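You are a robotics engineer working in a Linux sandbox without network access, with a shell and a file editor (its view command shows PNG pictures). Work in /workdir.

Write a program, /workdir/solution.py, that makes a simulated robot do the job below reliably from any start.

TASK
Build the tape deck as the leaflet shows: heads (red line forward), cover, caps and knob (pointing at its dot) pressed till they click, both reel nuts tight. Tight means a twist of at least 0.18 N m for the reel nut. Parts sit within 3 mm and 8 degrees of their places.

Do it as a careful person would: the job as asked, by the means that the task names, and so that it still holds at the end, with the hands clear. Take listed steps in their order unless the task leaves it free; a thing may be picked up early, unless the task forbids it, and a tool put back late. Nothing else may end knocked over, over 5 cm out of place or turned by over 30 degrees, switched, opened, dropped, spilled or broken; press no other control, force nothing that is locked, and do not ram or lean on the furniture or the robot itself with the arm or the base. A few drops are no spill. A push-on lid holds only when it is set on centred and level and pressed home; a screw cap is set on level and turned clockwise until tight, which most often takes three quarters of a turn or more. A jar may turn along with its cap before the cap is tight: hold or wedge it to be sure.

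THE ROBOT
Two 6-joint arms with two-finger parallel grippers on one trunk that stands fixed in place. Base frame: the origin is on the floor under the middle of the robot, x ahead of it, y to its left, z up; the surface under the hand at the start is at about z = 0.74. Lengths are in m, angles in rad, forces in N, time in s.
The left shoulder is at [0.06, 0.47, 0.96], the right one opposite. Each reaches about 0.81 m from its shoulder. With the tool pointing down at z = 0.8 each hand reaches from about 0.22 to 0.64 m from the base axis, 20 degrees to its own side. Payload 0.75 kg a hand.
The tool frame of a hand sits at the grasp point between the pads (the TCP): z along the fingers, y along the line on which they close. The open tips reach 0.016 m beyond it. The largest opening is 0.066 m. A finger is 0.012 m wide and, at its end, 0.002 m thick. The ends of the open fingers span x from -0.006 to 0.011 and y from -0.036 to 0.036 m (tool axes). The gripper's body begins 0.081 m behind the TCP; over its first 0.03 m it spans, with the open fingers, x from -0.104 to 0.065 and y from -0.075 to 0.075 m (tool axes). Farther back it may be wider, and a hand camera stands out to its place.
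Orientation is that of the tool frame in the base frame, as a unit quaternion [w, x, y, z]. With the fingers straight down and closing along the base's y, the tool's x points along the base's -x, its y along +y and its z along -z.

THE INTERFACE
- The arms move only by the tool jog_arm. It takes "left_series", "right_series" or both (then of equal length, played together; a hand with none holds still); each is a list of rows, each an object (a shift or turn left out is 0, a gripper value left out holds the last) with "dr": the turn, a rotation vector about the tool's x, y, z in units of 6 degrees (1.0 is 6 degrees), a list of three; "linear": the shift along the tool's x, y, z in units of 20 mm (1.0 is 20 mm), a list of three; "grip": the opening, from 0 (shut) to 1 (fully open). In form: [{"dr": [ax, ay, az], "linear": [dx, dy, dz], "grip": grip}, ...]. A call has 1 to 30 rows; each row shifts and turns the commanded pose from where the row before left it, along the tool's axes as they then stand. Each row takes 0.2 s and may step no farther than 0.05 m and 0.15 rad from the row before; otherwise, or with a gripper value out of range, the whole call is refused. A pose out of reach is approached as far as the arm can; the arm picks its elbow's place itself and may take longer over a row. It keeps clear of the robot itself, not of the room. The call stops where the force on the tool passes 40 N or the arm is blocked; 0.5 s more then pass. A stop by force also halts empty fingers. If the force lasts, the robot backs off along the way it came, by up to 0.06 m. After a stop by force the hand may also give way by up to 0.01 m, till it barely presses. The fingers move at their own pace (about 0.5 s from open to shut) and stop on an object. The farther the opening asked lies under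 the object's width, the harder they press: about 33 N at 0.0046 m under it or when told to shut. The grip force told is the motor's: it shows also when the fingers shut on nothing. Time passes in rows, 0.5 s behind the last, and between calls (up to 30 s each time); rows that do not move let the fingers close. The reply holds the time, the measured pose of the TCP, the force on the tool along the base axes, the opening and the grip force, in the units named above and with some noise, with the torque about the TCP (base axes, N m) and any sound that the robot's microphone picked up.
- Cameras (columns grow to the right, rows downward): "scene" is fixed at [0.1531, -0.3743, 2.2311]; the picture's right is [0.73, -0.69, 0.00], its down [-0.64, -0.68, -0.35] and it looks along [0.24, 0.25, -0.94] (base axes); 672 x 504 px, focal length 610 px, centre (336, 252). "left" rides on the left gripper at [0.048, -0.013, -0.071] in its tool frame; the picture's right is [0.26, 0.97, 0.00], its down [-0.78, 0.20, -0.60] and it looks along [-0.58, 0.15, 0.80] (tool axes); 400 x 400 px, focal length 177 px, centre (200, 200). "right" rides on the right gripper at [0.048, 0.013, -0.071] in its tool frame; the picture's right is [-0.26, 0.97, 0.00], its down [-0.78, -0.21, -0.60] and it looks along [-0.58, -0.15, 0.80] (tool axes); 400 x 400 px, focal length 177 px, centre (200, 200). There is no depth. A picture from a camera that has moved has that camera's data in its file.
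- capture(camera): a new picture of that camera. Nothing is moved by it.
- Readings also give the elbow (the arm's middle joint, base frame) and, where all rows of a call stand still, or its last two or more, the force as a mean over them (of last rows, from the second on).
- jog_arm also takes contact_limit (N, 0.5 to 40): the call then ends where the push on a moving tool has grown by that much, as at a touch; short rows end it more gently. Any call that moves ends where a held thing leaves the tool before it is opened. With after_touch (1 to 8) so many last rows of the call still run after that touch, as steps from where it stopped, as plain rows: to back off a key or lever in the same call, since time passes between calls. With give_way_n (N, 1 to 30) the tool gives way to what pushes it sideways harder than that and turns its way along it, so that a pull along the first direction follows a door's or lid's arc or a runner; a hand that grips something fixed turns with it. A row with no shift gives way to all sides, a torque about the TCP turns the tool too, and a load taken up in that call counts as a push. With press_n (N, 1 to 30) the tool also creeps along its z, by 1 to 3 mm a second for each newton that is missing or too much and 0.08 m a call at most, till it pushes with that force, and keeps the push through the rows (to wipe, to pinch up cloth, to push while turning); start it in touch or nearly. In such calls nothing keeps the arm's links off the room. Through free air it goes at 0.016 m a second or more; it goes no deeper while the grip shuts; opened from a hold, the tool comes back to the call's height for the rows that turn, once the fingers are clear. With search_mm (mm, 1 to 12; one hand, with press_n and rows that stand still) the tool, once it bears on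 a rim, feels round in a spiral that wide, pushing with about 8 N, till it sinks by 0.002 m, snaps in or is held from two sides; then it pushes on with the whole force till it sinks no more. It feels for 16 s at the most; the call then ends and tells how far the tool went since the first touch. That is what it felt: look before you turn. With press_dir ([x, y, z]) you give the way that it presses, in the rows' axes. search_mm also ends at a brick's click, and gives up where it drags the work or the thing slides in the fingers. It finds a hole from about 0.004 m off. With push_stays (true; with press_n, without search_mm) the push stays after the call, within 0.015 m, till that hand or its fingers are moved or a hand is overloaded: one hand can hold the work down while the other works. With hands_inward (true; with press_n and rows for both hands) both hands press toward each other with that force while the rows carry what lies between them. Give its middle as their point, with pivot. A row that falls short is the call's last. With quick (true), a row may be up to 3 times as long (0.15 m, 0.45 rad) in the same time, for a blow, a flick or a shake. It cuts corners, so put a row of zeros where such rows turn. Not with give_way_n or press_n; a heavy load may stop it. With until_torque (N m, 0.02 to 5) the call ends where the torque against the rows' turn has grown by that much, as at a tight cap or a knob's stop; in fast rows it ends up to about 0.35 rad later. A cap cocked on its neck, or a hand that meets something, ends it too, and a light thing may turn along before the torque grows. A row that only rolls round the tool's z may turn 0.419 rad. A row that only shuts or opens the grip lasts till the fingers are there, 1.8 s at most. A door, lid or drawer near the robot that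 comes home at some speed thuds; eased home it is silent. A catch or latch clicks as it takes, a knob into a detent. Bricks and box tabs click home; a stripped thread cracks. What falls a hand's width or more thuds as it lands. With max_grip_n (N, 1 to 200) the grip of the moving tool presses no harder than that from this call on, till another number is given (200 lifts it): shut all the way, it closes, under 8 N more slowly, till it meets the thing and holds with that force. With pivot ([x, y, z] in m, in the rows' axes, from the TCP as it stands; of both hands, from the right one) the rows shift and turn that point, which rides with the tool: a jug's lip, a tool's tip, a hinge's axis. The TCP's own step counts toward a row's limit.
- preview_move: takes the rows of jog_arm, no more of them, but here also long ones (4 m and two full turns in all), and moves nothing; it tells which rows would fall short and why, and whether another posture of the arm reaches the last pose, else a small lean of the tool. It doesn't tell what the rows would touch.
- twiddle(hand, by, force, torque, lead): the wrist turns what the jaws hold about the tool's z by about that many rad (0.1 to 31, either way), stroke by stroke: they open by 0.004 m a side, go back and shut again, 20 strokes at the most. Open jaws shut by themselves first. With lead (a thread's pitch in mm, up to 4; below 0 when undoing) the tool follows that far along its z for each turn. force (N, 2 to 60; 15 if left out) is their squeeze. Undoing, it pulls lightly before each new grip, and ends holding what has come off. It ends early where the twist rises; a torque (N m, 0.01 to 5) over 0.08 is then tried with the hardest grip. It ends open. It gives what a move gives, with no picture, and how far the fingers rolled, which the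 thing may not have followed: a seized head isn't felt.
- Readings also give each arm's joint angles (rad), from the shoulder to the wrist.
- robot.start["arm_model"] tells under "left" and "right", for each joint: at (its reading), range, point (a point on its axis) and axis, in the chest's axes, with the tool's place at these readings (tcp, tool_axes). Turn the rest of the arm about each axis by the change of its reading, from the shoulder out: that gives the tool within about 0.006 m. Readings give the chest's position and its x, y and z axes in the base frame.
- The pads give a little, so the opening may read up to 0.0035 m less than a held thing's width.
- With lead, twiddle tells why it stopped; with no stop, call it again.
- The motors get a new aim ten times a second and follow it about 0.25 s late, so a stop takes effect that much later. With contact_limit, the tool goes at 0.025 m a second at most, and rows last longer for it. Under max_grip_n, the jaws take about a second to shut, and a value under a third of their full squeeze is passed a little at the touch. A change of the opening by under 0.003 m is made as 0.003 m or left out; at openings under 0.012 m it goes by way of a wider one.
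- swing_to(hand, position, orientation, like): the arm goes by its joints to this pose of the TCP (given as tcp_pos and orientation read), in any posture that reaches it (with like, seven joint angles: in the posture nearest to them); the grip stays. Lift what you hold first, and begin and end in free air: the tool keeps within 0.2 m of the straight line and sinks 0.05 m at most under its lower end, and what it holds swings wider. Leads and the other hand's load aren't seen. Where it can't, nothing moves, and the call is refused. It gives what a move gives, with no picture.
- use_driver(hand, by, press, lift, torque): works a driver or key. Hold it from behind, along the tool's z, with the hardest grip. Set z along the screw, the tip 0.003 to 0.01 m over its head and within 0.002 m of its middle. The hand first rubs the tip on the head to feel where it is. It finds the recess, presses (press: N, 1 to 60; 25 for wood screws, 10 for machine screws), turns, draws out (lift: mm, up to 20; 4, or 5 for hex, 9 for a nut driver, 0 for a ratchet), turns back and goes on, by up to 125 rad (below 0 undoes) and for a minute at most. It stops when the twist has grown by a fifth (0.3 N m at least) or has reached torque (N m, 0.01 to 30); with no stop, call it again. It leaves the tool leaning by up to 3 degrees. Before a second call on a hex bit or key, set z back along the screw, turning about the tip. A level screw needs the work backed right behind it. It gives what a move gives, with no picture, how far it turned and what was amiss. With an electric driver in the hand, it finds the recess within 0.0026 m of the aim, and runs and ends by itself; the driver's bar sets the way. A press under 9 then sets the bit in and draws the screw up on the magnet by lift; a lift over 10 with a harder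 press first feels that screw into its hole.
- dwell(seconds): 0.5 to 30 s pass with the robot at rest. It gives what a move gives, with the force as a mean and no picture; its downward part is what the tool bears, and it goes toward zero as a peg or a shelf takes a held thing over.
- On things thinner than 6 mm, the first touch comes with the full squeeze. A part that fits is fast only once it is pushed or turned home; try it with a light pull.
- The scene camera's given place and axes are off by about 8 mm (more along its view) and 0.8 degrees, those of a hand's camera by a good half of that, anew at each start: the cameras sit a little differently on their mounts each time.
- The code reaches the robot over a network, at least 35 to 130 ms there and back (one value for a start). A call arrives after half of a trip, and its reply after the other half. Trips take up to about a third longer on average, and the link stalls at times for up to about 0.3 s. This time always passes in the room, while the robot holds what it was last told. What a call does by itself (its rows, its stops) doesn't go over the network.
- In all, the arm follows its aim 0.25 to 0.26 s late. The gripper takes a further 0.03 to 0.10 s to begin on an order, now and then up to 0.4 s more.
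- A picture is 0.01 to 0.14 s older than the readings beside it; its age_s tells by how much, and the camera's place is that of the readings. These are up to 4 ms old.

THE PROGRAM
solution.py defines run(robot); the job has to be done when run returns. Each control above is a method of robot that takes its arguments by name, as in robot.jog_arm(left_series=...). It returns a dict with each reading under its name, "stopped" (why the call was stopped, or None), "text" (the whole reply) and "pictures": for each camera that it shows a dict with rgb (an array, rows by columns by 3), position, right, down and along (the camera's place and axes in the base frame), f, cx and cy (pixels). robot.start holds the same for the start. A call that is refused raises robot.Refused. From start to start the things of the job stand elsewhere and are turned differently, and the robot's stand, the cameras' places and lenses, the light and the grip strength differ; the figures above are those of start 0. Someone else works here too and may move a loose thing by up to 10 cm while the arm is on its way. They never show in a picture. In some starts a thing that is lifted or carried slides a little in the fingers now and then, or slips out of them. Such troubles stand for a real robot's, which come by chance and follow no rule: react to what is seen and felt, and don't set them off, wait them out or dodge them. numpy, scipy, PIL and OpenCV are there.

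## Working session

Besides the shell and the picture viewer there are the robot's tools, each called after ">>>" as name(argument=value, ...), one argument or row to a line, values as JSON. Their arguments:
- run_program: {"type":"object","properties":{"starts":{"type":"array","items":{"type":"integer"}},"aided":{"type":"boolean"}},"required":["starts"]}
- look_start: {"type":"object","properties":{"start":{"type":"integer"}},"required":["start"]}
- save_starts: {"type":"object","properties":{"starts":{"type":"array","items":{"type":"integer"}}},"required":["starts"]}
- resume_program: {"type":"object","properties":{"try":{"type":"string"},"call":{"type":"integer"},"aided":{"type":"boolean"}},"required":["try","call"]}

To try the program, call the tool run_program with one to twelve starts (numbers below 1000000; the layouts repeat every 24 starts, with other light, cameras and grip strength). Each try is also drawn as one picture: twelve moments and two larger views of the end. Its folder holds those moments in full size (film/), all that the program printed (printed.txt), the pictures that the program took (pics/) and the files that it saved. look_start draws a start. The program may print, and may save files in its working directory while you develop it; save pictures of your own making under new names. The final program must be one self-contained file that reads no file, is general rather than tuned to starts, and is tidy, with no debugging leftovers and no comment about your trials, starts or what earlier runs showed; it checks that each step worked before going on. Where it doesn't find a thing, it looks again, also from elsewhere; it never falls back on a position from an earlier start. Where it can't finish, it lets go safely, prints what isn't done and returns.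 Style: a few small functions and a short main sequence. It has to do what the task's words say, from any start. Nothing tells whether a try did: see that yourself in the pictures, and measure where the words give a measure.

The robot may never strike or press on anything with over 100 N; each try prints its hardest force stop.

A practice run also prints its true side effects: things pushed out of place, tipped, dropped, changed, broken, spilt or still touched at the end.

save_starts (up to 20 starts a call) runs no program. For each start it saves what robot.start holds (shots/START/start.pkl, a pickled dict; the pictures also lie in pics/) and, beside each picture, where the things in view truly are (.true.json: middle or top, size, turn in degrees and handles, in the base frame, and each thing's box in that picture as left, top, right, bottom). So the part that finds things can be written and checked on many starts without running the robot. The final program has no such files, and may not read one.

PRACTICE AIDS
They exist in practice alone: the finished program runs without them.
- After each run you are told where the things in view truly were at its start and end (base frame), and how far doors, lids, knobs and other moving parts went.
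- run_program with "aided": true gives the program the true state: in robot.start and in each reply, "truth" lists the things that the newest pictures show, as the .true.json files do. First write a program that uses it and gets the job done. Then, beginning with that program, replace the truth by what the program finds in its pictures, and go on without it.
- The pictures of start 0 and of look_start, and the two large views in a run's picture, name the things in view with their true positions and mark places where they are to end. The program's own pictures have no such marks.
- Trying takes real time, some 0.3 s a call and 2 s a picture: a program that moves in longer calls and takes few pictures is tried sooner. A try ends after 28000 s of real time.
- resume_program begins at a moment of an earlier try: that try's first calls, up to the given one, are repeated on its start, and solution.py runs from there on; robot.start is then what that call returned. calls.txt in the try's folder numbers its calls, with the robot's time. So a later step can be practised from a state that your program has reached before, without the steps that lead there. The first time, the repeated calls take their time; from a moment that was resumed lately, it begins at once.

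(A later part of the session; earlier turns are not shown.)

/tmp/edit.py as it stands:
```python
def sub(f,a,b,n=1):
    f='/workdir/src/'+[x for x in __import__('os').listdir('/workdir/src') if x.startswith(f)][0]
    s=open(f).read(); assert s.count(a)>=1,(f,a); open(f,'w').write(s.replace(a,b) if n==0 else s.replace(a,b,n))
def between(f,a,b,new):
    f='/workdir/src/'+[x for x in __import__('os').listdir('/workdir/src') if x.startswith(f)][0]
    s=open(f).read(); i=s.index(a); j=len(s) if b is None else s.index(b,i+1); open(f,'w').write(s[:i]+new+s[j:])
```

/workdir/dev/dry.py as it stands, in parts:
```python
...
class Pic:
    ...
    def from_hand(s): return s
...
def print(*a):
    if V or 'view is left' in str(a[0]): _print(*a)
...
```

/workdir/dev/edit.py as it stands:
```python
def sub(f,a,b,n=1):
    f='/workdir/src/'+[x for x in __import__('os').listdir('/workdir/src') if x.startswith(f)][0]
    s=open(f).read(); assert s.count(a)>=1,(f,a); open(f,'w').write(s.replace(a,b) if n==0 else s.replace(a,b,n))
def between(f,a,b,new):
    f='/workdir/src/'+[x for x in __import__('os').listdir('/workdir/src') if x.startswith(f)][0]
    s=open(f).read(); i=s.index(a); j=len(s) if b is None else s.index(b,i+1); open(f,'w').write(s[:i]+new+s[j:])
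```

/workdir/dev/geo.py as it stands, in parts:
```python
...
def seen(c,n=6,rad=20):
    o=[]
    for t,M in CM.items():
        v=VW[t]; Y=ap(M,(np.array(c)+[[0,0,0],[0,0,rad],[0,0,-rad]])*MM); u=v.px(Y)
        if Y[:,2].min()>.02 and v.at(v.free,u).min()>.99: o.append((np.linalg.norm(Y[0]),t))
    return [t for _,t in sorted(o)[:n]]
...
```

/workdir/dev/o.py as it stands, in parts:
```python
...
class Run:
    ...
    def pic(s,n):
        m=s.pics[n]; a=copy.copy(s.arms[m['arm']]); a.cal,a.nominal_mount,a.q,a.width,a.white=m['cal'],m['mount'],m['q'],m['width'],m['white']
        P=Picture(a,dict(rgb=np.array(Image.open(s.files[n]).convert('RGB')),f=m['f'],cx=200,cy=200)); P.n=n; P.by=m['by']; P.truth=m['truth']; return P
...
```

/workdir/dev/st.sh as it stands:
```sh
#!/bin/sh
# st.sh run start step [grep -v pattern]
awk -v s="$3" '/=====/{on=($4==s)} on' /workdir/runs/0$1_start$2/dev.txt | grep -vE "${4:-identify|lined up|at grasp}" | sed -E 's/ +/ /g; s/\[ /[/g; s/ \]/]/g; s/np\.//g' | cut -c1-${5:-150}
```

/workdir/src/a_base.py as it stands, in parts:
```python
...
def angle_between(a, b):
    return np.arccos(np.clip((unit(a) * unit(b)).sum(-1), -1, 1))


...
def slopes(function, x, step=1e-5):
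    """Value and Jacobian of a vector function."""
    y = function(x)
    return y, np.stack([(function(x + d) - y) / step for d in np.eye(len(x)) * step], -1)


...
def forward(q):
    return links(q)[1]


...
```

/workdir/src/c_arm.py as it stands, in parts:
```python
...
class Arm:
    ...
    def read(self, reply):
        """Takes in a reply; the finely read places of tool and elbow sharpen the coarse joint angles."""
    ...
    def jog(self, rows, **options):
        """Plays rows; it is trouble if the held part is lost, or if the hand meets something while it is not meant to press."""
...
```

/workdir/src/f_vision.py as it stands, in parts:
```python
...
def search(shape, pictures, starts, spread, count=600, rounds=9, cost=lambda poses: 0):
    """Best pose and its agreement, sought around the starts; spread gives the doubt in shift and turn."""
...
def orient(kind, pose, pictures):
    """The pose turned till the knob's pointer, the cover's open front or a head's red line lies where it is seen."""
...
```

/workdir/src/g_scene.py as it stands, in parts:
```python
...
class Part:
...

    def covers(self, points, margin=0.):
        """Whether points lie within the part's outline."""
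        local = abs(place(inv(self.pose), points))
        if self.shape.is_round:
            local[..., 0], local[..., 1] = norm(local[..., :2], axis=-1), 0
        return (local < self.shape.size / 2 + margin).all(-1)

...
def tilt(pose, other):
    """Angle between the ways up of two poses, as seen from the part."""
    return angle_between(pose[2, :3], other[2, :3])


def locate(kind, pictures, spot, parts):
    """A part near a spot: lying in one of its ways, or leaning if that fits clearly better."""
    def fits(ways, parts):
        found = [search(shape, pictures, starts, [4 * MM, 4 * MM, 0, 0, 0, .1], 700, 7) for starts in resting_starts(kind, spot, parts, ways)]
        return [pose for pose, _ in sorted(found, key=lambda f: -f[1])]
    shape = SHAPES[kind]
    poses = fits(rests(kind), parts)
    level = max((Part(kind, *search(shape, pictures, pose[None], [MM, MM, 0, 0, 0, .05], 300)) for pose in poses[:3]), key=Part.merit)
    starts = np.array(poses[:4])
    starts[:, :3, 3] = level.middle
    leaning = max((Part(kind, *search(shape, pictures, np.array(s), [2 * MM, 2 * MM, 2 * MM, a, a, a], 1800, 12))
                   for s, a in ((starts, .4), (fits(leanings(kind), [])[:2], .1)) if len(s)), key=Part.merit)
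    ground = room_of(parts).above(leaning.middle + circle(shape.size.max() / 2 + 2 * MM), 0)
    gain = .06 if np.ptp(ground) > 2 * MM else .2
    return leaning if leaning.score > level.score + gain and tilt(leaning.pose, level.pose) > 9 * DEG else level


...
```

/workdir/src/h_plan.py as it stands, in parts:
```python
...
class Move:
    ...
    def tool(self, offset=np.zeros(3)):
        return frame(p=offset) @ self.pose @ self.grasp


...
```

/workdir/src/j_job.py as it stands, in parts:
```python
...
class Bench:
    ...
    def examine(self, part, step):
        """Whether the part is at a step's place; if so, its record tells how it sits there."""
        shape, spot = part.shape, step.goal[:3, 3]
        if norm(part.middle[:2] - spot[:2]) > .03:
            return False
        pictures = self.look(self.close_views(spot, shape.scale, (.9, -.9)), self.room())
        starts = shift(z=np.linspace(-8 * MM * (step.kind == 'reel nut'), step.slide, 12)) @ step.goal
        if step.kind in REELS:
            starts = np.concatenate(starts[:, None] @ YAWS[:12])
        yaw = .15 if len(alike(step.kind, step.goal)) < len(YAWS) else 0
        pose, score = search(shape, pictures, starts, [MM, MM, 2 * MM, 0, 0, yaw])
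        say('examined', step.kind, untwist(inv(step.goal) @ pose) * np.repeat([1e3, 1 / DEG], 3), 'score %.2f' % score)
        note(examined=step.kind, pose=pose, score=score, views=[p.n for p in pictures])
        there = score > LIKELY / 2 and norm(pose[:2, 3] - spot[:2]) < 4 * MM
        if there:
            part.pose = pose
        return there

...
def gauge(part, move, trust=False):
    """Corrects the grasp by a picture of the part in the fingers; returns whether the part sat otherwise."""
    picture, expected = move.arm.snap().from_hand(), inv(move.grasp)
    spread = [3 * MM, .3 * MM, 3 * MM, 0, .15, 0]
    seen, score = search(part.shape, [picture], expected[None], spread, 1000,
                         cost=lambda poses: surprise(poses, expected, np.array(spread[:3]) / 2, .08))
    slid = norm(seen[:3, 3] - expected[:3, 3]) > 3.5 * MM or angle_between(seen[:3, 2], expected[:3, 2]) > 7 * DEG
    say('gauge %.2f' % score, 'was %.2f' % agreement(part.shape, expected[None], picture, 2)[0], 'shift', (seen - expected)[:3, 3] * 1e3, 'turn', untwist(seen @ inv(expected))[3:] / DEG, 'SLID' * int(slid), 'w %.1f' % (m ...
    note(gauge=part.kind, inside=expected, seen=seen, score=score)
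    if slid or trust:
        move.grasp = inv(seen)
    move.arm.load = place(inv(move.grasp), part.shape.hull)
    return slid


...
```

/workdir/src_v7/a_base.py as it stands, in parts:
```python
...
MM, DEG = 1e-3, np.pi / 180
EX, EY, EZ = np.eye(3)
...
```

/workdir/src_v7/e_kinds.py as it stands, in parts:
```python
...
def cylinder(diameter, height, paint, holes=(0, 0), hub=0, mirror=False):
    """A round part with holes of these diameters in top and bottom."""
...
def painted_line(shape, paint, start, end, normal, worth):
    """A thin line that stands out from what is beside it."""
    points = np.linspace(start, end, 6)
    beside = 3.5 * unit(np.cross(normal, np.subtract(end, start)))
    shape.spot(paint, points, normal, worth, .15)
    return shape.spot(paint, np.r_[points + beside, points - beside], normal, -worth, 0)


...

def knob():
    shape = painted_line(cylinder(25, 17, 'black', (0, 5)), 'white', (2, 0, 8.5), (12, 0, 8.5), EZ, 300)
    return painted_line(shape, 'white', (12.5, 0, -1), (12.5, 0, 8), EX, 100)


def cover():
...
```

```bash
cd /workdir && export OMP_NUM_THREADS=1 OPENBLAS_NUM_THREADS=1; cat > /tmp/t11.py <<'E'
exec(open('/workdir/dev/o.py').read())
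import re
def say(*a): pass
yaw=lambda M:np.arctan2(M[1,0],M[0,0])/DEG
for run,ss in ((21,(48,50,53,54)),(25,(73,75,79,83,84,86,88,92,93))):
  for s in ss:
    R=Run(run,s); J={int(l.split()[0]):l for l in open(R.dir+'/jog.txt')}
    e=[m for m in R.meta if m.get('examined')=='knob'][-1]; g=[m for m in R.meta if m.get('gauge')=='knob' and m['n']<e['n']][-1]
    p=R.pic(g['n']).from_hand(); G=orient('knob',g['seen'],[p]); a=p.arm
    o=[]
    for n in range(g['n']-1,g['n']+14):
        if n in J and J[n].split()[2]==a.name[0]:
            q=np.array(re.search(r'q \[([^\]]*)\]',J[n])[1].split(),float)*1e-3; M=a.tool(q)@G
            o.append('%s%s %.1f'%(J[n].split()[3][:3],'*'*('snap' in J[n]),yaw(M)))
            if J[n].split()[3]=='grip': break
    print(s,a.name[0],'tz',np.round(a.tool(q)[:3,2],1),' '.join(o),' => %.1f'%yaw(orient('knob',e['pose'],[R.pic(v) for v in e['views']])))
E
python3 /tmp/t11.py; grep -E "^(31[3-9]|32[0-2]) " runs/025_start93/jog.txt | cut -c1-420
```

```text
48 l tz [ 0.2 -0.1 -1. ] fol 1.1 fol 0.5 set 1.0 pre 1.3 pre* 1.4 gri 0.9  => -1.9
50 l tz [-0.1 -0.1 -1. ] fol 3.2 fol 3.0 set 3.1 set 3.0 set 2.7 pre 2.5 pre 2.4 gri 2.7  => -1.7
53 r tz [-0.1  0.1 -1. ] fol -0.4 fol -0.5 set 0.4 set 0.1 set 0.3 set 0.0 set 0.0 set -0.4 set 0.2 pre* 0.0 gri 0.2  => 2.6
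54 l tz [-0.1 -0.1 -1. ] fol 3.1 fol 3.1 set 2.9 set 3.2 set 2.8 set 2.9 set 2.9 set 3.0 set 3.2 pre* 3.6 gri 3.5  => 4.3
73 r tz [-0.3  0.3 -0.9] fol 2.9 fol 3.3 set 3.2 set 3.2 set 3.2 set 3.1 set 3.1 pre* 3.1 gri 3.2  => 1.6
75 l tz [-0.1 -0.1 -1. ] fol 1.7 fol 2.0 set 2.3 set 2.3 set 1.7 pre 1.5 pre* 1.1 gri 1.2  => -2.8
79 l tz [-0.1 -0.  -1. ] fol -0.3 fol -0.7 set -1.3 set -0.8 set -1.2 set -1.1 set -1.0 pre* -1.2 gri -1.3  => 0.4
83 l tz [ 0.  -0.8 -0.6] fol 10.1 fol 10.3 set 10.3 set 9.7 set 9.8 set 10.1 set 10.1 pre* 10.1 gri 10.2  => 14.9
84 l tz [-0.  -0.2 -1. ] fol 1.3 fol 1.7 set 0.6 set 1.0 set 0.8 set 1.0 set 1.0 pre 1.3 pre 1.5 gri* 1.7  => -4.9
86 l tz [-0.1 -0.1 -1. ] fol 1.1 fol 2.3 set 2.2 set 2.0 set 2.1 pre* 2.1 gri 1.9  => -0.3
88 l tz [-0.1 -0.2 -1. ] fol 3.1 fol 3.6 set 2.7 set 3.2 set 2.9 set 2.8 set 3.2 pre* 2.6 gri 2.3  => -0.9
92 r tz [ 0.   0.3 -1. ] fol 4.8 fol 3.7 set 3.9 pre* 3.4 gri 3.4  => 6.1
93 l tz [-0.  -0.1 -1. ] fol 3.2 fol 2.7 set 3.2 set 3.2 pre 2.9 pre 2.9 gri* 3.2  => -6.0
314 606.4 l follow 4   q [ -825   851   928  -169  1293 -1860] tip [-101.18  123.76   21.9 ] w 23.7 F [0.2, -0.3, 1.0] T [0.04, 0.01, -0.03] G 33.0 | left joints allow a turn about the tool's z of: [4.887, -1.047]
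315 608.0 l settle 5   q [ -817   861   921  -178  1308 -1861] tip [-100.66  127.19   18.7 ] w 23.7 F [0.3, -0.1, 1.0] T [0.04, 0.02, 0.02] G 32.3 | left joints allow a turn about the tool's z of: [4.887, -1.047]
316 609.6 l settle 5   q [ -821   863   920  -171  1309 -1866] tip [-101.7   126.77   17.67] w 23.7 F [-0.1, -1.0, 0.6] T [0.03, 0.03, 0.01] G 32.8 | left joints allow a turn about the tool's z of: [4.887, -1.047]
317 618.5 l press 2 {'press_n': 20, 'search_mm': 4} stopped in row 2 (left hand): it sank and bears again, or is held from two sides; the commanded pose is now the measured one q [ -818   869   960  -178  1257 -1850] tip [-101.62  128.21    2.75] w 23.4 F [-2.3, 3.8, -0.6] T [-0.03, -0.01, -0.03] G 33.0 | left joints allow a turn about the tool's z of: [4.887, -1.047] / the left tool went since the first touch: [-0.0
318 621.4 l press 12 {'press_n': 20}  q [ -818   871   961  -179  1248 -1848] tip [-100.93  126.88    1.44] w 23.4 F [-9.5, 11.4, 21.1] T [0.28, 0.29, -0.17] G 32.7 | left joints allow a turn about the tool's z of: [4.887, -1.222]
319 622.2 l grip 1   q [ -815   873   956  -180  1230 -1848] tip [-96.41 124.41   1.76] w 36.2 F [-4.7, 7.3, 17.0] T [0.31, 0.3, -0.09] G 2.5 | left joints allow a turn about the tool's z of: [4.887, -1.222] / heard: snap
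320 623.5 l follow 4   q [ -816   844   906  -172  1342 -1866] tip [-100.47  129.07   32.21] w 35.5 F [-0.1, -0.1, -1.4] T [-0.04, 0.02, -0.02] G 0.0 | left joints allow a turn about the tool's z of: [4.887, -1.047]
321 624.5 l grip 1   q [ -817   843   902  -170  1342 -1867] tip [-99.9  128.14  33.82] w 65.9 F [1.0, 0.3, -0.4] T [0.01, -0.03, -0.01] G 0.1 | left joints allow a turn about the tool's z of: [4.887, -1.047]
322 630.1 l follow 25   q [-724  781  965 -383 1353 1381] tip [-94.87 143.97  58.68] w 65.9 F [1.4, -1.3, -1.1] T [-0.03, -0.02, 0.05] G 0.0 | left joints allow a turn about the tool's z of: [1.571, -4.363]
```

```bash
cd /workdir && export OMP_NUM_THREADS=1 OPENBLAS_NUM_THREADS=1; cat > /tmp/t12.py <<'E'
exec(open('/workdir/dev/o.py').read())
import re
def jac(q):
    M=forward(q); return slopes(lambda x:np.r_[forward(x)[:3,3],Rotation.from_matrix(forward(x)[:3,:3]@M[:3,:3].T).as_rotvec()],q)[1]
def parse(l):
    q=np.array(re.search(r'q \[([^\]]*)\]',l)[1].split(),float)*1e-3
    F=np.array(eval(re.search(r'F (\[[^\]]*\])',l)[1])+eval(re.search(r'T (\[[^\]]*\])',l)[1]))
    return q,F
if __name__=='__main__':
  X=[];Y=[]
  for d in glob.glob('/workdir/runs/025_*'):
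    L=open(d+'/jog.txt').read().split('\n')
    for a,b in zip(L,L[1:]):
        if a.split()[3:4]==['press'] and b.split()[3:4]==['grip'] and a.split()[2]==b.split()[2] and 'now the measured' not in a:
            (q0,F0),(q1,F1)=parse(a),parse(b); X.append(q1-q0); Y.append(jac(q1).T@F1-jac(q0).T@F0)
  X,Y=np.array(X),np.array(Y); print(len(X))
  for j in range(6): print(j,'K %.1f'%(X[:,j]@Y[:,j]/(X[:,j]@X[:,j])),'corr %.2f'%np.corrcoef(X[:,j],Y[:,j])[0,1],'rms dq %.1f'%(X[:,j].std()*1e3))
E
python3 /tmp/t12.py
```

```text
95
0 K 93.2 corr 0.45 rms dq 4.4
1 K 269.9 corr 0.38 rms dq 7.6
2 K 173.2 corr 0.36 rms dq 4.1
3 K 37.0 corr 0.45 rms dq 4.9
4 K 81.8 corr 0.67 rms dq 9.4
5 K 0.1 corr 0.00 rms dq 2.5
```

```bash
cd /workdir && export OMP_NUM_THREADS=1 OPENBLAS_NUM_THREADS=1; cp -r src src_v8; cat > /tmp/e.py <<'E'
exec(open('/workdir/dev/edit.py').read())
between('e_','def knob():','def cover','''def knob():
    return painted_line(cylinder(25, 17, 'black', (0, 5)), 'white', (2, 0, 9), (12, 0, 9), EZ, 300)


''')
sub('g_',"""    return leaning if leaning.score > level.score + gain and tilt(leaning.pose, level.pose) > 9 * DEG else level
""","""    part = leaning if leaning.score > level.score + gain and tilt(leaning.pose, level.pose) > 9 * DEG else level
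    part.pose = orient(kind, part.pose, pictures)
    return part
""")
sub('j_',"""        say('examined',""","""        pose = orient(step.kind, pose, pictures)
        say('examined',""")
sub('j_',"""    slid = norm(seen[:3, 3] - expected[:3, 3]) > 3.5 * MM or angle_between(seen[:3, 2], expected[:3, 2]) > 7 * DEG
""","""    seen = seen if part.kind == 'cover' else orient(part.kind, seen, [picture])
    slid = norm(seen[:3, 3] - expected[:3, 3]) > 3.5 * MM or angle_between(seen[:3, :3].T, expected[:3, :3].T).max() > 7 * DEG
""")
E
python3 /tmp/e.py; dev/st.sh 25 75 8 'identify|at grasp|lined up' 200; dev/st.sh 25 75 9 'identify|at grasp' 200 | head -40
```

```text
 548 1093 ===== 8 guide roller
 555 1107 inspected guide roller [172.91 -94.09 -67.5] -> guide roller [172.86 -94.32 -67.5] up [0. 0. 1.] score 1.23
 555 1107 drag right tool z [0.13 -0. -0.99] x [0.99 -0. 0.13] at [-3.99 -6.91 7.] by [-0. -120. 0.] cost 3.2
 574 1150 inspected guide roller [172.86 -214.32 -67.5] -> guide roller [172.83 -209.5 -61.2] up [0. 1. 0.] score -0.15
 580 1158 seek guide roller 3 [173 -95 -67] 1.34 [-60 -202 -61] 0.51 [123 -103 13] 0.46 [-44 -217 -49] 0.44 [31 -154 14] 0.30 [123 -143 13] 0.29
 586 1167 inspected guide roller [173.71 -95.15 -67.5] -> guide roller [173.56 -95.22 -67.5] up [0. 0. 1.] score 1.26
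 592 1178 inspected guide roller [173.56 -95.22 -67.5] -> guide roller [173.54 -95.12 -67.5] up [0. 0. 1.] score 1.30
 592 1178 drag right tool z [0.13 -0. -0.99] x [0.99 -0. 0.13] at [-3.99 -6.91 7.] by [-0. -120. 0.] cost 3.2
 610 1212 inspected guide roller [173.54 -215.12 -67.5] -> guide roller [162.48 -214.35 -61.2] up [0. 1. 0.] score -0.14
 616 1219 seek guide roller 3 [172 -95 -67] 1.45 [116 -105 13] 0.72 [-48 -203 -49] 0.48 [114 -152 13] 0.47 [28 -165 13] 0.28 [-17 -252 -59] 0.26
 622 1229 inspected guide roller [172.25 -95.16 -67.5] -> guide roller [172.22 -95.01 -67.5] up [0. 0. 1.] score 1.23
 628 1238 inspected guide roller [172.22 -95.01 -67.5] -> guide roller [172.47 -95.08 -67.5] up [0. 0. 1.] score 1.27
 628 1238 drag right tool z [0.13 -0. -0.99] x [0.99 -0. 0.13] at [-3.99 -6.91 7.] by [-0. -120. 0.] cost 3.1
 644 1274 inspected guide roller [172.47 -215.08 -67.5] -> guide roller [175.61 -204.9 -61.2] up [0. 1. 0.] score -0.14
 650 1282 seek guide roller 3 [171 -97 -67] 1.39 [116 -105 13] 0.74 [-58 -203 -61] 0.48 [114 -152 13] 0.48 [30 -170 13] 0.35 [-17 -252 -59] 0.23
 656 1293 inspected guide roller [171.4 -97.83 -67.5] -> guide roller [171.07 -97.53 -67.5] up [0. 0. 1.] score 1.32
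 662 1300 inspected guide roller [171.07 -97.53 -67.5] -> guide roller [170.87 -97.75 -67.5] up [0. 0. 1.] score 1.21
 662 1300 drag right tool z [0.13 -0. -0.99] x [0.99 -0. 0.13] at [0. 0. 7.] by [-0. -120. 0.] cost 1.4
 680 1334 inspected guide roller [170.87 -217.75 -67.5] -> guide roller [164.47 -224.57 -61.2] up [0. 1. 0.] score -0.14
 686 1341 seek guide roller 3 [174 -175 -67] 1.33 [-52 -203 -49] 0.47 [113 -152 13] 0.43 [21 -170 13] 0.34 [115 -108 13] 0.33 [-17 -253 -59] 0.29
 692 1353 inspected guide roller [174.15 -175.25 -67.5] -> guide roller [174.6 -175.2 -67.5] up [0. 0. 1.] score 1.29
 698 1364 inspected guide roller [174.6 -175.2 -67.5] -> guide roller [174.47 -175.22 -67.5] up [0. 0. 1.] score 1.30
 698 1364 move right tool z [-0.02 0.38 -0.92] x [-0.04 0.92 0.38] way [0. 0. 1.] cost 1.2
 700 1366 hover guide roller score 1.30 moved [0.09 -0.32 0.]
 709 1379 gripped 24.3 of 26.6 miss in tool [-0.86 0.43 -0.29 1.66 -0.14 1.46]
 711 1380 gauge 0.91 was 0.81 shift [0.38 0. 0.54] turn [0. 2.93 0.] w 24.3
 711 1380 next True [-40. 138. 17.] up [0. 0. 1.] tool z [0.38 0.07 -0.92] cost 0.2
 714 1389 gauge 0.12 was -0.05 shift [-0.61 -0.05 2.7] turn [0. 1.66 0.] w 24.3
 721 1406 searched False [3.07 -4.13 18.7] sank
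 722 1409 pressed False [2.99 -4.12 18.37]
 731 1428 examined guide roller [0.52 -4.23 0.73 0. 0. 0.] score 0.45
 737 1440 inspected guide roller [-40. 138. 17.] -> guide roller [-29.84 133.46 7.] up [0. 0. 1.] score 0.24
 743 1453 seek guide roller 3 [-148 -20 -63] 0.56 [270 66 -59] 0.47 [-127 -19 11] 0.47 [248 0 -59] 0.38 [80 243 -59] 0.37 [114 127 14] 0.36
 746 1465 PRINT One view is left out: the right hand has met something.
 750 1477 inspected guide roller [-148.44 -20.15 -63.37] -> guide roller [-130.82 -22.64 -61.2] up [0. 1. 0.] score 0.14
 757 1495 inspected guide roller [270.22 66.46 -59.59] -> guide roller [279.66 66.58 -57.65] up [0.6 0.8 -0.05] score 0.29
 763 1508 inspected guide roller [-127.19 -19.81 11.13] -> guide roller [-132.97 -30.33 7.56] up [0.03 0.92 0.4] score 0.29
 769 1521 inspected guide roller [248.15 0.83 -59.59] -> guide roller [254.49 -6.96 -61.2] up [0. 1. 0.] score 0.34
 780 1546 FAILED dev time limit
 780 1546 ===== 9 guide roller
 786 1560 inspected guide roller [-159.46 -389.81 -67.5] -> guide roller [-158.64 -389.79 -67.5] up [0. 0. 1.] score 1.15
 786 1560 move right tool z [-0.12 -0.05 -0.99] x [-0.91 -0.39 0.13] way [0. 0. 1.] cost 0.2
 788 1564 hover guide roller score 1.36 moved [-0.5 0.16 0.]
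 793 1570 gripped 23.2 of 26.6 miss in tool [1.45 0.08 0.27 -2.98 2.04 6.26]
 795 1572 gauge 0.61 was 0.56 shift [-0.31 -0.01 0.77] turn [0. 1.11 0.] w 23.2
 795 1572 next True [-40. -138. 17.] up [0. 0. 1.] tool z [-0.13 0. -0.99] cost 0.1
 797 1574 gauge 0.32 was 0.24 shift [-0.44 -0.02 0.81] turn [0. 1.38 0.] w 23.2
 799 1577 lined up True [0.14 -0.32 26.44]
 800 1590 searched False [-3. 8.24 -0.26] None
 807 1600 examined guide roller [-4.21 -4.07 5.82 0. 0. 0.] score 0.10
 813 1610 inspected guide roller [-40. -138. 17.] -> guide roller [-42.91 -129.25 12.34] up [-0.12 0.5 0.86] score 0.45
 819 1621 seek guide roller 3 [205 -130 -59] 0.64 [-103 8 48] 0.60 [155 -146 -59] 0.56 [-35 18 48] 0.43 [-222 -80 -59] 0.41 [228 -63 -59] 0.36
 826 1640 inspected guide roller [205.76 -130.54 -59.59] -> guide roller [212.85 -128.91 -58.49] up [-0.29 0.96 -0.03] score 0.44
 833 1656 inspected guide roller [-103.07 8.44 48.3] -> guide roller [-115.57 1.57 13.3] up [0. 1. 0.] score 0.09
 839 1666 inspected guide roller [155.02 -146.83 -59.59] -> guide roller [150.55 -147.46 -61.2] up [0. 1. 0.] score 0.09
 845 1679 inspected guide roller [-35.29 18.09 48.3] -> guide roller [-24.84 18.54 13.3] up [0. 1. 0.] score 0.09
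 864 1719 seek guide roller 8 [126 256 -59] 0.71 [121 292 -15] 0.50 [84 -142 13] 0.40 [103 139 13] 0.34 [-20 -157 13] 0.33 [43 143 13] 0.32
 871 1732 inspected guide roller [126.03 256.58 -59.59] -> guide roller [129.46 263.94 -19.5] up [0. 0. 1.] score 0.32
 877 1743 inspected guide roller [121.13 292.59 -15.37] -> guide roller [120.82 276.67 -13.2] up [0. 1. 0.] score 0.12
 884 1760 inspected guide roller [84.21 -142.58 13.3] -> guide roller [88.27 -152.97 13.3] up [0. 1. 0.] score 0.09
 892 1776 inspected guide roller [103.9 139.19 13.3] -> guide roller [103.55 140.18 13.3] up [0. 1. 0.] score 0.21
 933 1858 seek guide roller 18 [117 -172 -63] 0.64 [-242 285 -61] 0.58 [-242 260 -61] 0.58 [-242 216 -61] 0.55 [45 -153 14] 0.54 [-129 154 14] 0.51
 939 1866 inspected guide roller [117.63 -172.34 -63.37] -> guide roller [107.24 -164.59 -62.17] up [-0.03 0.78 0.63] score 0.06
 946 1879 inspected guide roller [-242.98 285.46 -61.2] -> guide roller [-244.42 290.83 -61.2] up [0. 1. 0.] score 0.06
 952 1887 inspected guide roller [-242.89 260.77 -61.2] -> guide roller [-229.83 268.85 -61.2] up [0. 1. 0.] score 0.11
 958 1893 inspected guide roller [-242.72 216.4 -61.2] -> guide roller [-242.51 210.61 -61.2] up [0. 1. 0.] score 0.06
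 999 1975 seek guide roller 18 [129 137 13] 0.65 [-241 -223 -61] 0.45 [-121 387 -49] 0.38 [108 -163 7] 0.37 [-247 501 -59] 0.35 [-123 -154 13] 0.34
1006 1992 inspected guide roller [129.78 137.55 13.3] -> guide roller [128.76 134.1 5.37] up [-0.36 0.93 0.07] score 0.44
1007 1998 FAILED dev time limit
```

```bash
cd /workdir && j() { awk -v a=$2 -v b=$3 '$1>=a && $1<=b' runs/025_start$1/jog.txt | sed -E 's/q \[[^]]*\]//; s/(left|right) joints allow[^]]*\]//; s/ +/ /g' | cut -c1-${4:-250}; }; j 75 558 569; j 75 594 605; j 75 664 675; dev/st.sh 25 75 7 'identify|at grasp|hover|gauge';  dev/st.sh 25 75 10 'identify|at grasp|hover|gauge' | grep -E "deck|exam"
```

```text
558 1121.2 r grip 1 tip [ 172.72 -100.25 -1.96] w 0.0 F [-1.1, -0.3, 0.8] T [-0.04, 0.0, -0.03] G 24.5 | 
559 1122.6 r follow 4 tip [ 175.77 -100.15 -50.02] w 0.0 F [0.6, 1.3, 1.2] T [-0.02, 0.08, 0.01] G 24.0 | 
560 1124.2 r settle 5 tip [ 172.1 -102.54 -55.32] w 0.0 F [-1.4, -1.2, 1.6] T [0.01, -0.03, -0.01] G 23.5 | 
561 1125.7 r settle 5 tip [ 171.04 -100.14 -57.07] w 0.0 F [-2.1, 0.0, 1.5] T [-0.01, 0.04, 0.02] G 24.1 | 
562 1127.3 r settle 5 tip [ 173.89 -102.04 -53.71] w 0.0 F [-1.7, -0.5, -0.2] T [0.0, 0.01, 0.0] G 24.0 | 
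563 1128.9 r settle 5 tip [ 172.68 -101.53 -52.06] w 0.0 F [-0.6, -0.2, 1.0] T [0.02, 0.02, 0.0] G 24.2 | 
564 1130.5 r settle 5 tip [174.03 -99.82 -51.03] w 0.0 F [0.6, -0.1, 1.1] T [0.04, 0.01, -0.01] G 23.8 | 
565 1132.1 r press 5 {'press_n': 3} tip [174.32 -99.87 -60.22] w 0.0 F [-0.2, -0.3, 9.4] T [0.21, 0.69, 0.22] G 24.4 | 
566 1137.9 r follow 26 {'press_n': 3} tip [ 173.98 -187.75 -73.98] w 0.0 F [4.1, 9.3, 7.3] T [0.11, 0.13, -0.15] G 24.2 | 
567 1139.3 r follow 4 tip [ 175.05 -229.31 -31.13] w 0.0 F [0.4, 0.9, -1.6] T [0.02, -0.05, 0.0] G 23.6 | 
568 1140.5 r grip 1 tip [ 175.49 -229.52 -30.69] w 66.1 F [0.2, 0.2, -0.9] T [0.04, 0.02, 0.01] G 0.1 | 
569 1144.7 r follow 18 tip [ 165.84 -238.76 -16.35] w 66.1 F [-4.1, -0.2, 1.0] T [-0.02, -0.04, 0.04] G 0.1 | 
594 1182.7 r grip 1 tip [ 173.57 -103.13 -6.58] w 0.0 F [-2.1, -1.3, 0.4] T [-0.01, 0.0, -0.05] G 25.2 | 
595 1184.1 r follow 4 tip [ 175.8 -101.31 -52.33] w 0.0 F [0.6, 0.9, 0.9] T [-0.03, 0.03, -0.04] G 25.8 | 
596 1185.7 r settle 5 tip [171.58 -99.72 -54.62] w 0.0 F [-0.3, 0.3, 0.6] T [0.02, 0.05, 0.01] G 25.0 | 
597 1187.3 r settle 5 tip [ 175.28 -102.5 -53.08] w 0.0 F [0.3, 0.3, 0.6] T [0.02, 0.05, 0.01] G 25.6 | 
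598 1188.8 r settle 5 tip [ 172.84 -101. -57.8 ] w 0.0 F [1.7, 1.5, 0.3] T [0.01, 0.05, 0.02] G 25.6 | 
599 1190.4 r settle 5 tip [ 174.22 -102.4 -50.76] w 0.0 F [-0.6, -0.8, 0.4] T [0.01, 0.02, 0.03] G 25.8 | 
600 1192.0 r settle 5 tip [ 173.49 -102.18 -53.47] w 0.0 F [0.1, 1.0, 0.0] T [-0.01, 0.04, -0.03] G 25.7 | 
601 1193.6 r press 5 {'press_n': 3} tip [ 173.86 -102.25 -59.84] w 0.0 F [-2.8, -1.5, 8.5] T [0.24, 0.77, 0.21] G 25.7 | 
602 1199.4 r follow 26 {'press_n': 3} tip [ 172.39 -167.17 -73.17] w 0.0 F [17.1, 21.4, 0.3] T [-1.06, 0.85, -1.15] G 25.6 | 
603 1200.8 r follow 4 tip [ 179.68 -229.9 -27.42] w 0.0 F [2.4, 0.0, -0.8] T [-0.03, -0.03, -0.02] G 25.6 | 
604 1202.0 r grip 1 tip [ 178.48 -228.46 -27.44] w 65.7 F [1.4, 0.3, -0.5] T [-0.02, -0.06, -0.06] G 0.1 | 
605 1206.2 r follow 18 tip [ 164.48 -242.08 -20.7 ] w 65.7 F [-4.3, -0.3, 0.7] T [0.01, -0.03, 0.0] G 0.1 | 
664 1304.2 r grip 1 tip [175.88 -93.26 1.61] w 0.0 F [-3.1, -1.4, 0.7] T [0.01, 0.01, -0.03] G 25.5 | 
665 1305.6 r follow 4 tip [176.56 -99.26 -53.59] w 0.0 F [-1.7, 0.0, 0.6] T [-0.02, 0.05, 0.03] G 25.8 | 
666 1307.2 r settle 5 tip [172.66 -97.16 -55.66] w 0.0 F [-1.8, -2.2, 0.4] T [0.02, -0.05, 0.03] G 25.6 | 
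667 1308.8 r settle 5 tip [174.94 -95.42 -54.29] w 0.0 F [-0.9, -1.5, 0.4] T [0.01, 0.03, 0.03] G 25.7 | 
668 1310.4 r settle 5 tip [174.64 -97.04 -52.34] w 0.0 F [1.2, 0.4, 0.7] T [0.03, 0.02, 0.02] G 25.6 | 
669 1312.0 r settle 5 tip [176.97 -97.84 -52.72] w 0.0 F [1.5, 0.6, 1.3] T [0.03, 0.05, 0.0] G 26.0 | 
670 1313.6 r settle 5 tip [173.78 -99.02 -56.89] w 0.0 F [-1.6, -0.3, 0.6] T [0.05, -0.05, 0.0] G 25.6 | 
671 1315.2 r press 5 {'press_n': 3} tip [175.84 -98.68 -60.46] w 0.0 F [-3.2, 0.0, 5.6] T [-0.01, 0.03, 0.03] G 25.7 | 
672 1321.0 r follow 26 {'press_n': 3} tip [ 175.18 -220.59 -74.4 ] w 0.0 F [2.7, 0.7, 0.1] T [0.0, 0.03, -0.02] G 25.6 | 
673 1322.4 r follow 4 tip [ 172.42 -222.26 -17.15] w 0.0 F [0.6, -0.2, -1.5] T [0.01, 0.07, 0.0] G 25.8 | 
674 1323.6 r grip 1 tip [ 172.48 -222.85 -15.87] w 66.1 F [-0.6, 0.0, -1.3] T [0.03, -0.02, -0.03] G 0.1 | 
675 1327.8 r follow 18 tip [ 166.56 -246.5 -18.01] w 66.1 F [-3.5, -0.2, 1.0] T [-0.02, -0.05, 0.02] G 0.0 | 
 511 1018 ===== 7 spacer
 519 1036 inspected spacer [148.75 430.44 -69.5] -> spacer [149.88 430.35 -69.5] up [0. 0. 1.] score 1.25
 519 1036 move left tool z [0.13 -0.69 -0.71] x [0.13 -0.69 0.71] way [0. 0. 1.] cost 3.0
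 526 1045 gripped 14.8 of 16.3 miss in tool [1.4 -1.58 0.34 3.88 6.23 2.21]
 528 1046 next True [-92. -94. 5.] up [0. 0. 1.] tool z [0.54 -0.45 -0.71] cost 1.5
 531 1057 next True [-92. -94. 7.5] up [0. 0. 1.] tool z [0.38 -0.45 -0.81] cost 4.3
 539 1068 lined up False [0.27 -0.71 35.39]
 540 1076 searched False [1.79 -1.69 1.48] sank
 548 1093 examined spacer [0.12 -0.48 0.38 0. 0. 0.] score 0.73
1045 2079 examined pinch roller [6.22 -0.14 1.27 0. 0. 0.] score -0.01
1083 2145 deck 1.00 [6.12 7.19 0.1 0.13 -0.13 58.53]
1087 2152 examined pinch roller [0.12 1.04 2.06 0. 0. 0.] score -0.13
1141 2260 examined pinch roller [-0.44 -0.68 0.66 0. 0. 0.] score 1.37
```

```bash
cd /workdir && dev/st.sh 25 88 9 'identify|at grasp|hover' 140 | head -16; dev/st.sh 25 88 10 'identify|at grasp|hover|gauge|lined' 140;  dev/st.sh 25 84 10 'at grasp|hover|gauge|lined' 170 | head -24; dev/st.sh 25 75 0 'at grasp|hover|gauge|lined' 170 | head -16
```

```text
 885 1715 ===== 9 guide roller
 891 1725 inspected guide roller [-146.24 -251.51 -61.14] -> guide roller [-146.33 -250.9 -61.19] up [0.01 0.54 0.84] score 1.17
 891 1725 move right tool z [0.04 -0. -1.] x [-1. 0.08 -0.04] way [0. 0. 1.] cost 0.5
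 899 1739 gripped 23.2 of 26.6 miss in tool [1.98 -0.37 1.52 2.13 6.85 5.56]
 901 1740 gauge 0.78 was 0.66 shift [-0.34 0. -0.47] turn [0. 0.68 0.] w 23.2
 901 1740 next True [-40. -138. 17.] up [0. 0. 1.] tool z [-0. -0.5 -0.87] cost 0.3
 903 1744 gauge 0.27 was 0.26 shift [-0.07 -0. 0.33] turn [0. -0.1 0.] w 23.2
 907 1750 lined up True [0.05 -0.07 27.85]
 908 1760 searched False [-4.41 -1.64 1.48] sank
 915 1770 examined guide roller [-4.85 -0.55 0.1 0. 0. 0.] score 0.38
 921 1781 inspected guide roller [-40. -138. 17.] -> guide roller [-36.85 -143.3 7.] up [0. 0. 1.] score 0.14
 927 1792 seek guide roller 3 [-235 -63 -59] 0.72 [-99 6 48] 0.71 [114 35 14] 0.57 [113 -30 14] 0.53 [324 -191 -59] 0.47 [-122 12 11] 0.43
 933 1803 inspected guide roller [-235.08 -63.89 -59.59] -> guide roller [-242.9 -59.42 -61.2] up [0. 1. 0.] score 0.04
 939 1812 inspected guide roller [-99.21 6.4 48.2] -> guide roller [-99.02 0.77 17.69] up [0.59 0.81 0.05] score 0.33
 945 1822 inspected guide roller [114.35 35.17 14.91] -> guide roller [124.56 20.7 19.02] up [-0.67 0.73 0.13] score 0.29
 951 1833 inspected guide roller [113.27 -30.04 14.91] -> guide roller [124.1 -40.84 9.42] up [0.3 0.95 -0.14] score 0.29
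1118 2165 ===== 10 pinch roller
1125 2181 inspected pinch roller [32.77 -488.7 -67.5] -> pinch roller [31.92 -488.54 -67.5] up [0. 0. 1.] score 1.37
1125 2181 move right tool z [-0.07 -0.11 -0.99] x [-0.5 -0.86 0.13] way [0. 0. 1.] cost 0.2
1133 2197 gripped 30.4 of 31.4 miss in tool [0.88 1.9 0.63 -2.72 6.29 -3.48]
1135 2198 next True [-92. -94. 17.] up [0. 0. 1.] tool z [-0.13 0. -0.99] cost 0.1
1141 2219 searched False [2.42 -9.97 23.9] None
1149 2245 searched False [7.67 2.06 22.55] None
1155 2269 searched False [2.67 -5.23 22.18] None
1158 2271 next False [-195. 110. -66.] up [0. 0. 1.] tool z [-0.12 -0.04 -0.99] cost 3.2
1164 2279 set down [0.62 1.64 -0.08]
1166 2282 PRINT Trouble with the pinch roller: it does not go in.
1166 2282 TROUBLE it does not go in
1170 2288 deck 1.00 [2.23 1.91 0. 0.01 0. 17.08]
1177 2305 inspected pinch roller [-194.63 106.51 -67.5] -> pinch roller [-194.29 109.84 -67.5] up [0. 0. 1.] score 1.40
1177 2305 move right tool z [-0.13 -0.03 -0.99] x [-0.96 -0.24 0.13] way [0. 0. 1.] cost 0.8
1186 2319 gripped 29.6 of 31.4 miss in tool [-0.24 -0.51 -0.38 1.37 1.95 -0.33]
1188 2320 next True [-92. -94. 17.] up [0. 0. 1.] tool z [-0.13 0. -0.99] cost 0.1
1195 2349 searched False [0.95 -0.48 -0.36] None
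1202 2358 examined pinch roller [0.36 0.22 0.27 0. 0. 0.] score 1.10
 668 1356 ===== 10 pinch roller
 675 1377 identify pinch roller -0.17 []
 675 1377 inspected pinch roller [-265.99 242.99 -58.8] -> pinch roller [-251.74 248.42 -58.8] up [0. 1. 0.] score -0.17
 681 1388 seek pinch roller 3 [-130 94 -57] 0.76 [-257 -2 -58] 0.66 [44 258 -59] 0.66 [-94 37 14] 0.65 [-26 168 14] 0.60 [-256 458 -58] 0.59
 687 1398 identify pinch roller 0.12 []
 687 1398 inspected pinch roller [-130.15 94.14 -57.62] -> pinch roller [-124.91 115.85 16.06] up [-0.17 0.64 0.75] score 0.12
 694 1416 identify pinch roller 0.02 []
 694 1416 inspected pinch roller [-257.12 -2.05 -58.8] -> pinch roller [-272.14 6.67 -58.8] up [0. 1. 0.] score 0.02
 701 1436 identify pinch roller 0.20 [('guide roller', 0.21), ('erase head', 0.17), ('play head', 0.37)]
 701 1436 inspected pinch roller [44.58 258.17 -59.76] -> pinch roller [47.5 254.02 -9.46] up [0.2 0.75 0.64] score 0.20
 708 1452 identify pinch roller 0.23 []
 708 1452 inspected pinch roller [-94.16 37.97 14.74] -> pinch roller [-97. 32.96 17.] up [0.35 0.94 -0.04] score 0.23
 726 1490 seek pinch roller 8 [-81 -176 -59] 0.73 [-82 -194 -47] 0.65 [-38 -176 -59] 0.60 [143 -402 -41] 0.46 [100 241 -57] 0.33 [68 -260 -59] 0.29
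 732 1503 identify pinch roller 0.08 []
 732 1503 inspected pinch roller [-81.81 -176.29 -59.76] -> pinch roller [-84.33 -157.7 -63.87] up [0.01 0.83 -0.56] score 0.08
 738 1514 identify pinch roller 0.11 []
 738 1514 inspected pinch roller [-82.67 -194.5 -47.76] -> pinch roller [-81.87 -202.36 -56.89] up [-0.15 0.98 0.09] score 0.11
 744 1524 identify pinch roller 0.19 []
 744 1524 inspected pinch roller [-38.84 -176.93 -59.76] -> pinch roller [-33.89 -162.93 -65.55] up [0.34 0.89 -0.29] score 0.19
 750 1536 identify pinch roller 0.36 [('knob', 0.36), ('erase head', 0.42)]
 750 1536 inspected pinch roller [143.63 -402.12 -41.62] -> pinch roller [135.74 -388.99 -58.22] up [-0.15 0.99 0.03] score 0.36
 794 1621 seek pinch roller 18 [-149 -327 -59] 1.00 [196 436 -41] 0.54 [-85 407 -57] 0.47 [-118 -12 14] 0.32 [-240 -152 -58] 0.32 [129 -148 15] 0.25
 800 1633 identify pinch roller 1.51 [('cap', 0.2), ('guide roller', 0.32), ('spacer', 0.87), ('knob', 0.57), ('erase head', 0.47), ('record head', 0.23)]
 800 1633 inspected pinch roller [-149.22 -327.55 -59.76] -> pinch roller [-150.24 -328.28 -60.6] up [-0.31 0.24 0.92] score 1.51
 64 101 ===== 0 erase head
 73 133 identify erase head 0.27 [('knob', 0.19)]
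 73 133 inspected erase head [-277.23 -498.37 -64.5] -> erase head [-279.36 -498.05 -64.5] up [0. 0. -1.] score 0.27
 79 141 seek erase head 3 [-198 -291 -64] 0.68 [-237 -331 -64] 0.58 [-211 -237 -63] 0.40 [-229 -351 -64] 0.37 [-261 -351 -64] 0.37 [-272 -297 -64] 0.35
 87 159 identify erase head 0.36 [('record head', 0.32)]
 87 159 inspected erase head [-198.91 -291.99 -64.5] -> erase head [-194.69 -281.71 -72.11] up [0.73 -0.32 -0.61] score 0.36
 95 173 identify erase head -0.10 []
 95 173 inspected erase head [-237.64 -331.01 -64.5] -> erase head [-226.82 -335.57 -63.5] up [1. 0. 0.] score -0.10
 103 188 identify erase head -0.18 []
 103 188 inspected erase head [-211.18 -237.14 -63.5] -> erase head [-227.89 -230.19 -64.5] up [0. 0. -1.] score -0.18
 111 204 identify erase head -0.08 []
 111 204 inspected erase head [-229.27 -351.05 -64.5] -> erase head [-228.01 -362.8 -64.5] up [0. -1. 0.] score -0.08
 129 239 seek erase head 8 [163 -414 -40] 1.00 [9 288 -64] 0.68 [15 463 -64] 0.55
 137 256 identify erase head 0.49 []
 137 256 inspected erase head [163.65 -414.94 -40.5] -> erase head [182.3 -402.26 -70.95] up [0.47 -0.87 0.18] score 0.49
 148 276 identify erase head 1.34 [('pinch roller', 0.21), ('knob', 0.58), ('record head', 0.58), ('play head', 0.83)]
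```

```bash
cd /workdir && cat > dev/j.sh <<'E'
#!/bin/sh
# j.sh run start from to [width]
awk -v a=$3 -v b=$4 '$1>=a && $1<=b' /workdir/runs/0$1_start$2/jog.txt | sed -E 's/(left|right) joints allow[^]]*\]//; s/ +/ /g; s/\[ /[/g; s/ \]/]/g; s/the commanded pose is now the measured one//' | cut -c1-${5:-250}
E
chmod +x dev/j.sh; grep -h " deck " runs/025_*/dev.txt | awk '{$1=$2="";print}' | sed 's/ \+/ /g' | sort | uniq -c | sort -rn | awk '{$1="";print}' | head -50 | cut -c1-60 | paste - - ; dev/j.sh 25 75 744 747 330; dev/j.sh 25 83 397 404 330; grep -h -E "passed its limit|blocked" runs/025_start93/jog.txt | cut -c1-400
```

```text
 deck 1.00 [-0.37 0.62 0. 0. -0. 0.9 ]	 deck 1.00 [-0.24 0.57 0. 0. -0. 0.29]
 deck 1.00 [-0.24 0.16 -0. 0. 0. 0.42]	 deck 1.00 [-0.18 0.54 0. 0. -0. 0.59]
 deck 1.00 [ 6.12 7.19 0.1 0.13 -0.13 58.53]	 deck 1.00 [ 2.23 1.91 0. 0.01 0. 17.08]
 deck 1.00 [ 0.06 -0.49 -0. -0. 0. -0.27]	 deck 0.99 [-0.8 -0.21 -0. -0. -0. -0.02]
 deck 0.99 [-0.72 0.08 0. 0. -0. 0.63]	 deck 0.99 [-0.59 0.36 0. 0. 0. 1.69]
 deck 0.99 [-0.53 0.45 0. 0. -0. 0.36]	 deck 0.99 [-0.47 -0.17 -0. -0. -0. -0.27]
 deck 0.99 [-0.11 -0.25 0. 0. -0. 0.02]	 deck 0.99 [ 0.33 0.25 -0. -0. 0. -0.15]
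 deck 0.98 [0.27 0.11 0. 0. 0. 0.93]	 deck 0.98 [-1.06 0.22 0. 0.01 0. 2.34]
 deck 0.98 [-0.98 -0.04 0. 0.01 0. 2.66]	 deck 0.98 [-0.94 -0.26 0. 0.01 0. 2.97]
 deck 0.98 [-0.91 -0. 0. 0.01 0. 3.11]	 deck 0.98 [-0.8 0.13 0. 0.01 0. 3.35]
 deck 0.98 [-0.8 -0.39 0. 0.01 0. 3.61]	 deck 0.98 [-0.79 -0.63 0. 0.01 0. 2.39]
 deck 0.98 [-0.77 -0.11 0. 0.01 0. 2.9 ]	 deck 0.98 [-0.76 -0.13 0. 0.01 0. 3.07]
 deck 0.98 [-0.72 -0.2 0. 0.01 0. 2.97]	 deck 0.98 [-0.72 -0.03 0. 0. 0. 2.23]
 deck 0.98 [-0.71 -0.43 0. 0.01 0. 3.14]	 deck 0.98 [-0.7 -0.36 0. 0.01 0. 2.93]
 deck 0.98 [-0.56 -0.13 0. 0.01 0. 2.24]	 deck 0.98 [-0.53 0.14 0. 0. 0. 0.48]
 deck 0.98 [-0.3 -0.17 0. 0.01 0. 3.35]	 deck 0.97 [-0.78 0.04 0. 0.01 0. 2.83]
 deck 0.97 [-0.69 -0.58 0. 0.01 0. 2.76]	 deck 0.97 [-0.48 0.13 0. 0.01 0. 2.48]
 deck 0.96 [-0.89 0.02 0. 0.01 0. 2.94]	
744 1457.6 l follow 14 q [263 -769 1902 -378 1155 -2089] tip [-97.07 568.77 399.27] w 66.1 F [0.0, -0.2, 0.2] T [-0.01, -0.03, 0.0] G 0.0 | 
745 1458.5 r grip 1 q [-244 -734 1900 -451 1249 -2093] tip [-133.91 -517.93 383.92] w 66.1 F [0.4, -0.9, -0.4] T [0.01, 0.03, -0.03] G 0.0 | 
747 1470.5 r follow 25 q [1219 290 2173 -733 482 1953] tip [-176.06 -26.98 -13.98] w 66.1 F [0.1, -0.5, 0.7] T [-0.05, -0.01, 0.02] G 0.0 | / stops so far: 1, the hardest at 40 N
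397 740.6 r follow 25 q [383 419 1540 412 1146 -1464] tip [-60.29 -24.41 75.66] w 66.0 F [-3.0, -1.1, -0.6] T [-0.01, 0.0, 0.0] G 0.0 | 
399 744.2 r follow 15 q [791 409 1553 -299 1159 888] tip [-100.04 20.58 76.74] w 66.0 F [-0.2, 0.3, 1.5] T [-0.01, 0.05, 0.03] G 0.1 | 
401 748.3 r follow 17 q [794 654 1349 276 809 2307] tip [-93.47 176.59 21.7] w 66.0 F [-3.6, -3.1, 0.7] T [-0.05, 0.0, 0.01] G 0.1 | 
404 753.5 r follow 9 q [824 617 1357 183 769 2564] tip [-89.5 183.91 41.23] w 66.0 F [-2.2, -2.1, 0.1] T [-0.02, -0.04, 0.04] G 0.0 | / stops so far: 1, the hardest at 40 N
```

```bash
cd /workdir && ls runs/025_start83 | head -50 | tr '\n' ' '; grep -n -E "^\s*40[0-5]\b" runs/025_start83/calls.txt | cut -c1-400;  grep -E "^\s*74[4-8]\b" runs/025_start75/calls.txt | cut -c1-400; grep -E "passed|blocked" runs/025_start*/calls.txt | cut -c1-300
```

```text
after0.pkl after1.pkl after10.pkl after11.pkl after12.pkl after13.pkl after14.pkl after15.pkl after16.pkl after17.pkl after18.pkl after19.pkl after2.pkl after3.pkl after4.pkl after5.pkl after6.pkl after7.pkl after8.pkl after9.pkl calls.txt dev.txt film film.png jog.txt meta.pkl pics printed.txt solution.py stock.pkl 400:400 744.3 s capture
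401:401 748.3 s jog_arm
402:402 748.4 s capture
403:403 751.1 s jog_arm
404:404 753.5 s jog_arm
405:405 753.6 s capture
744 1457.6 s jog_arm
745 1458.5 s jog_arm
746 1464.8 s jog_arm
747 1470.5 s jog_arm
748 1470.5 s capture
```

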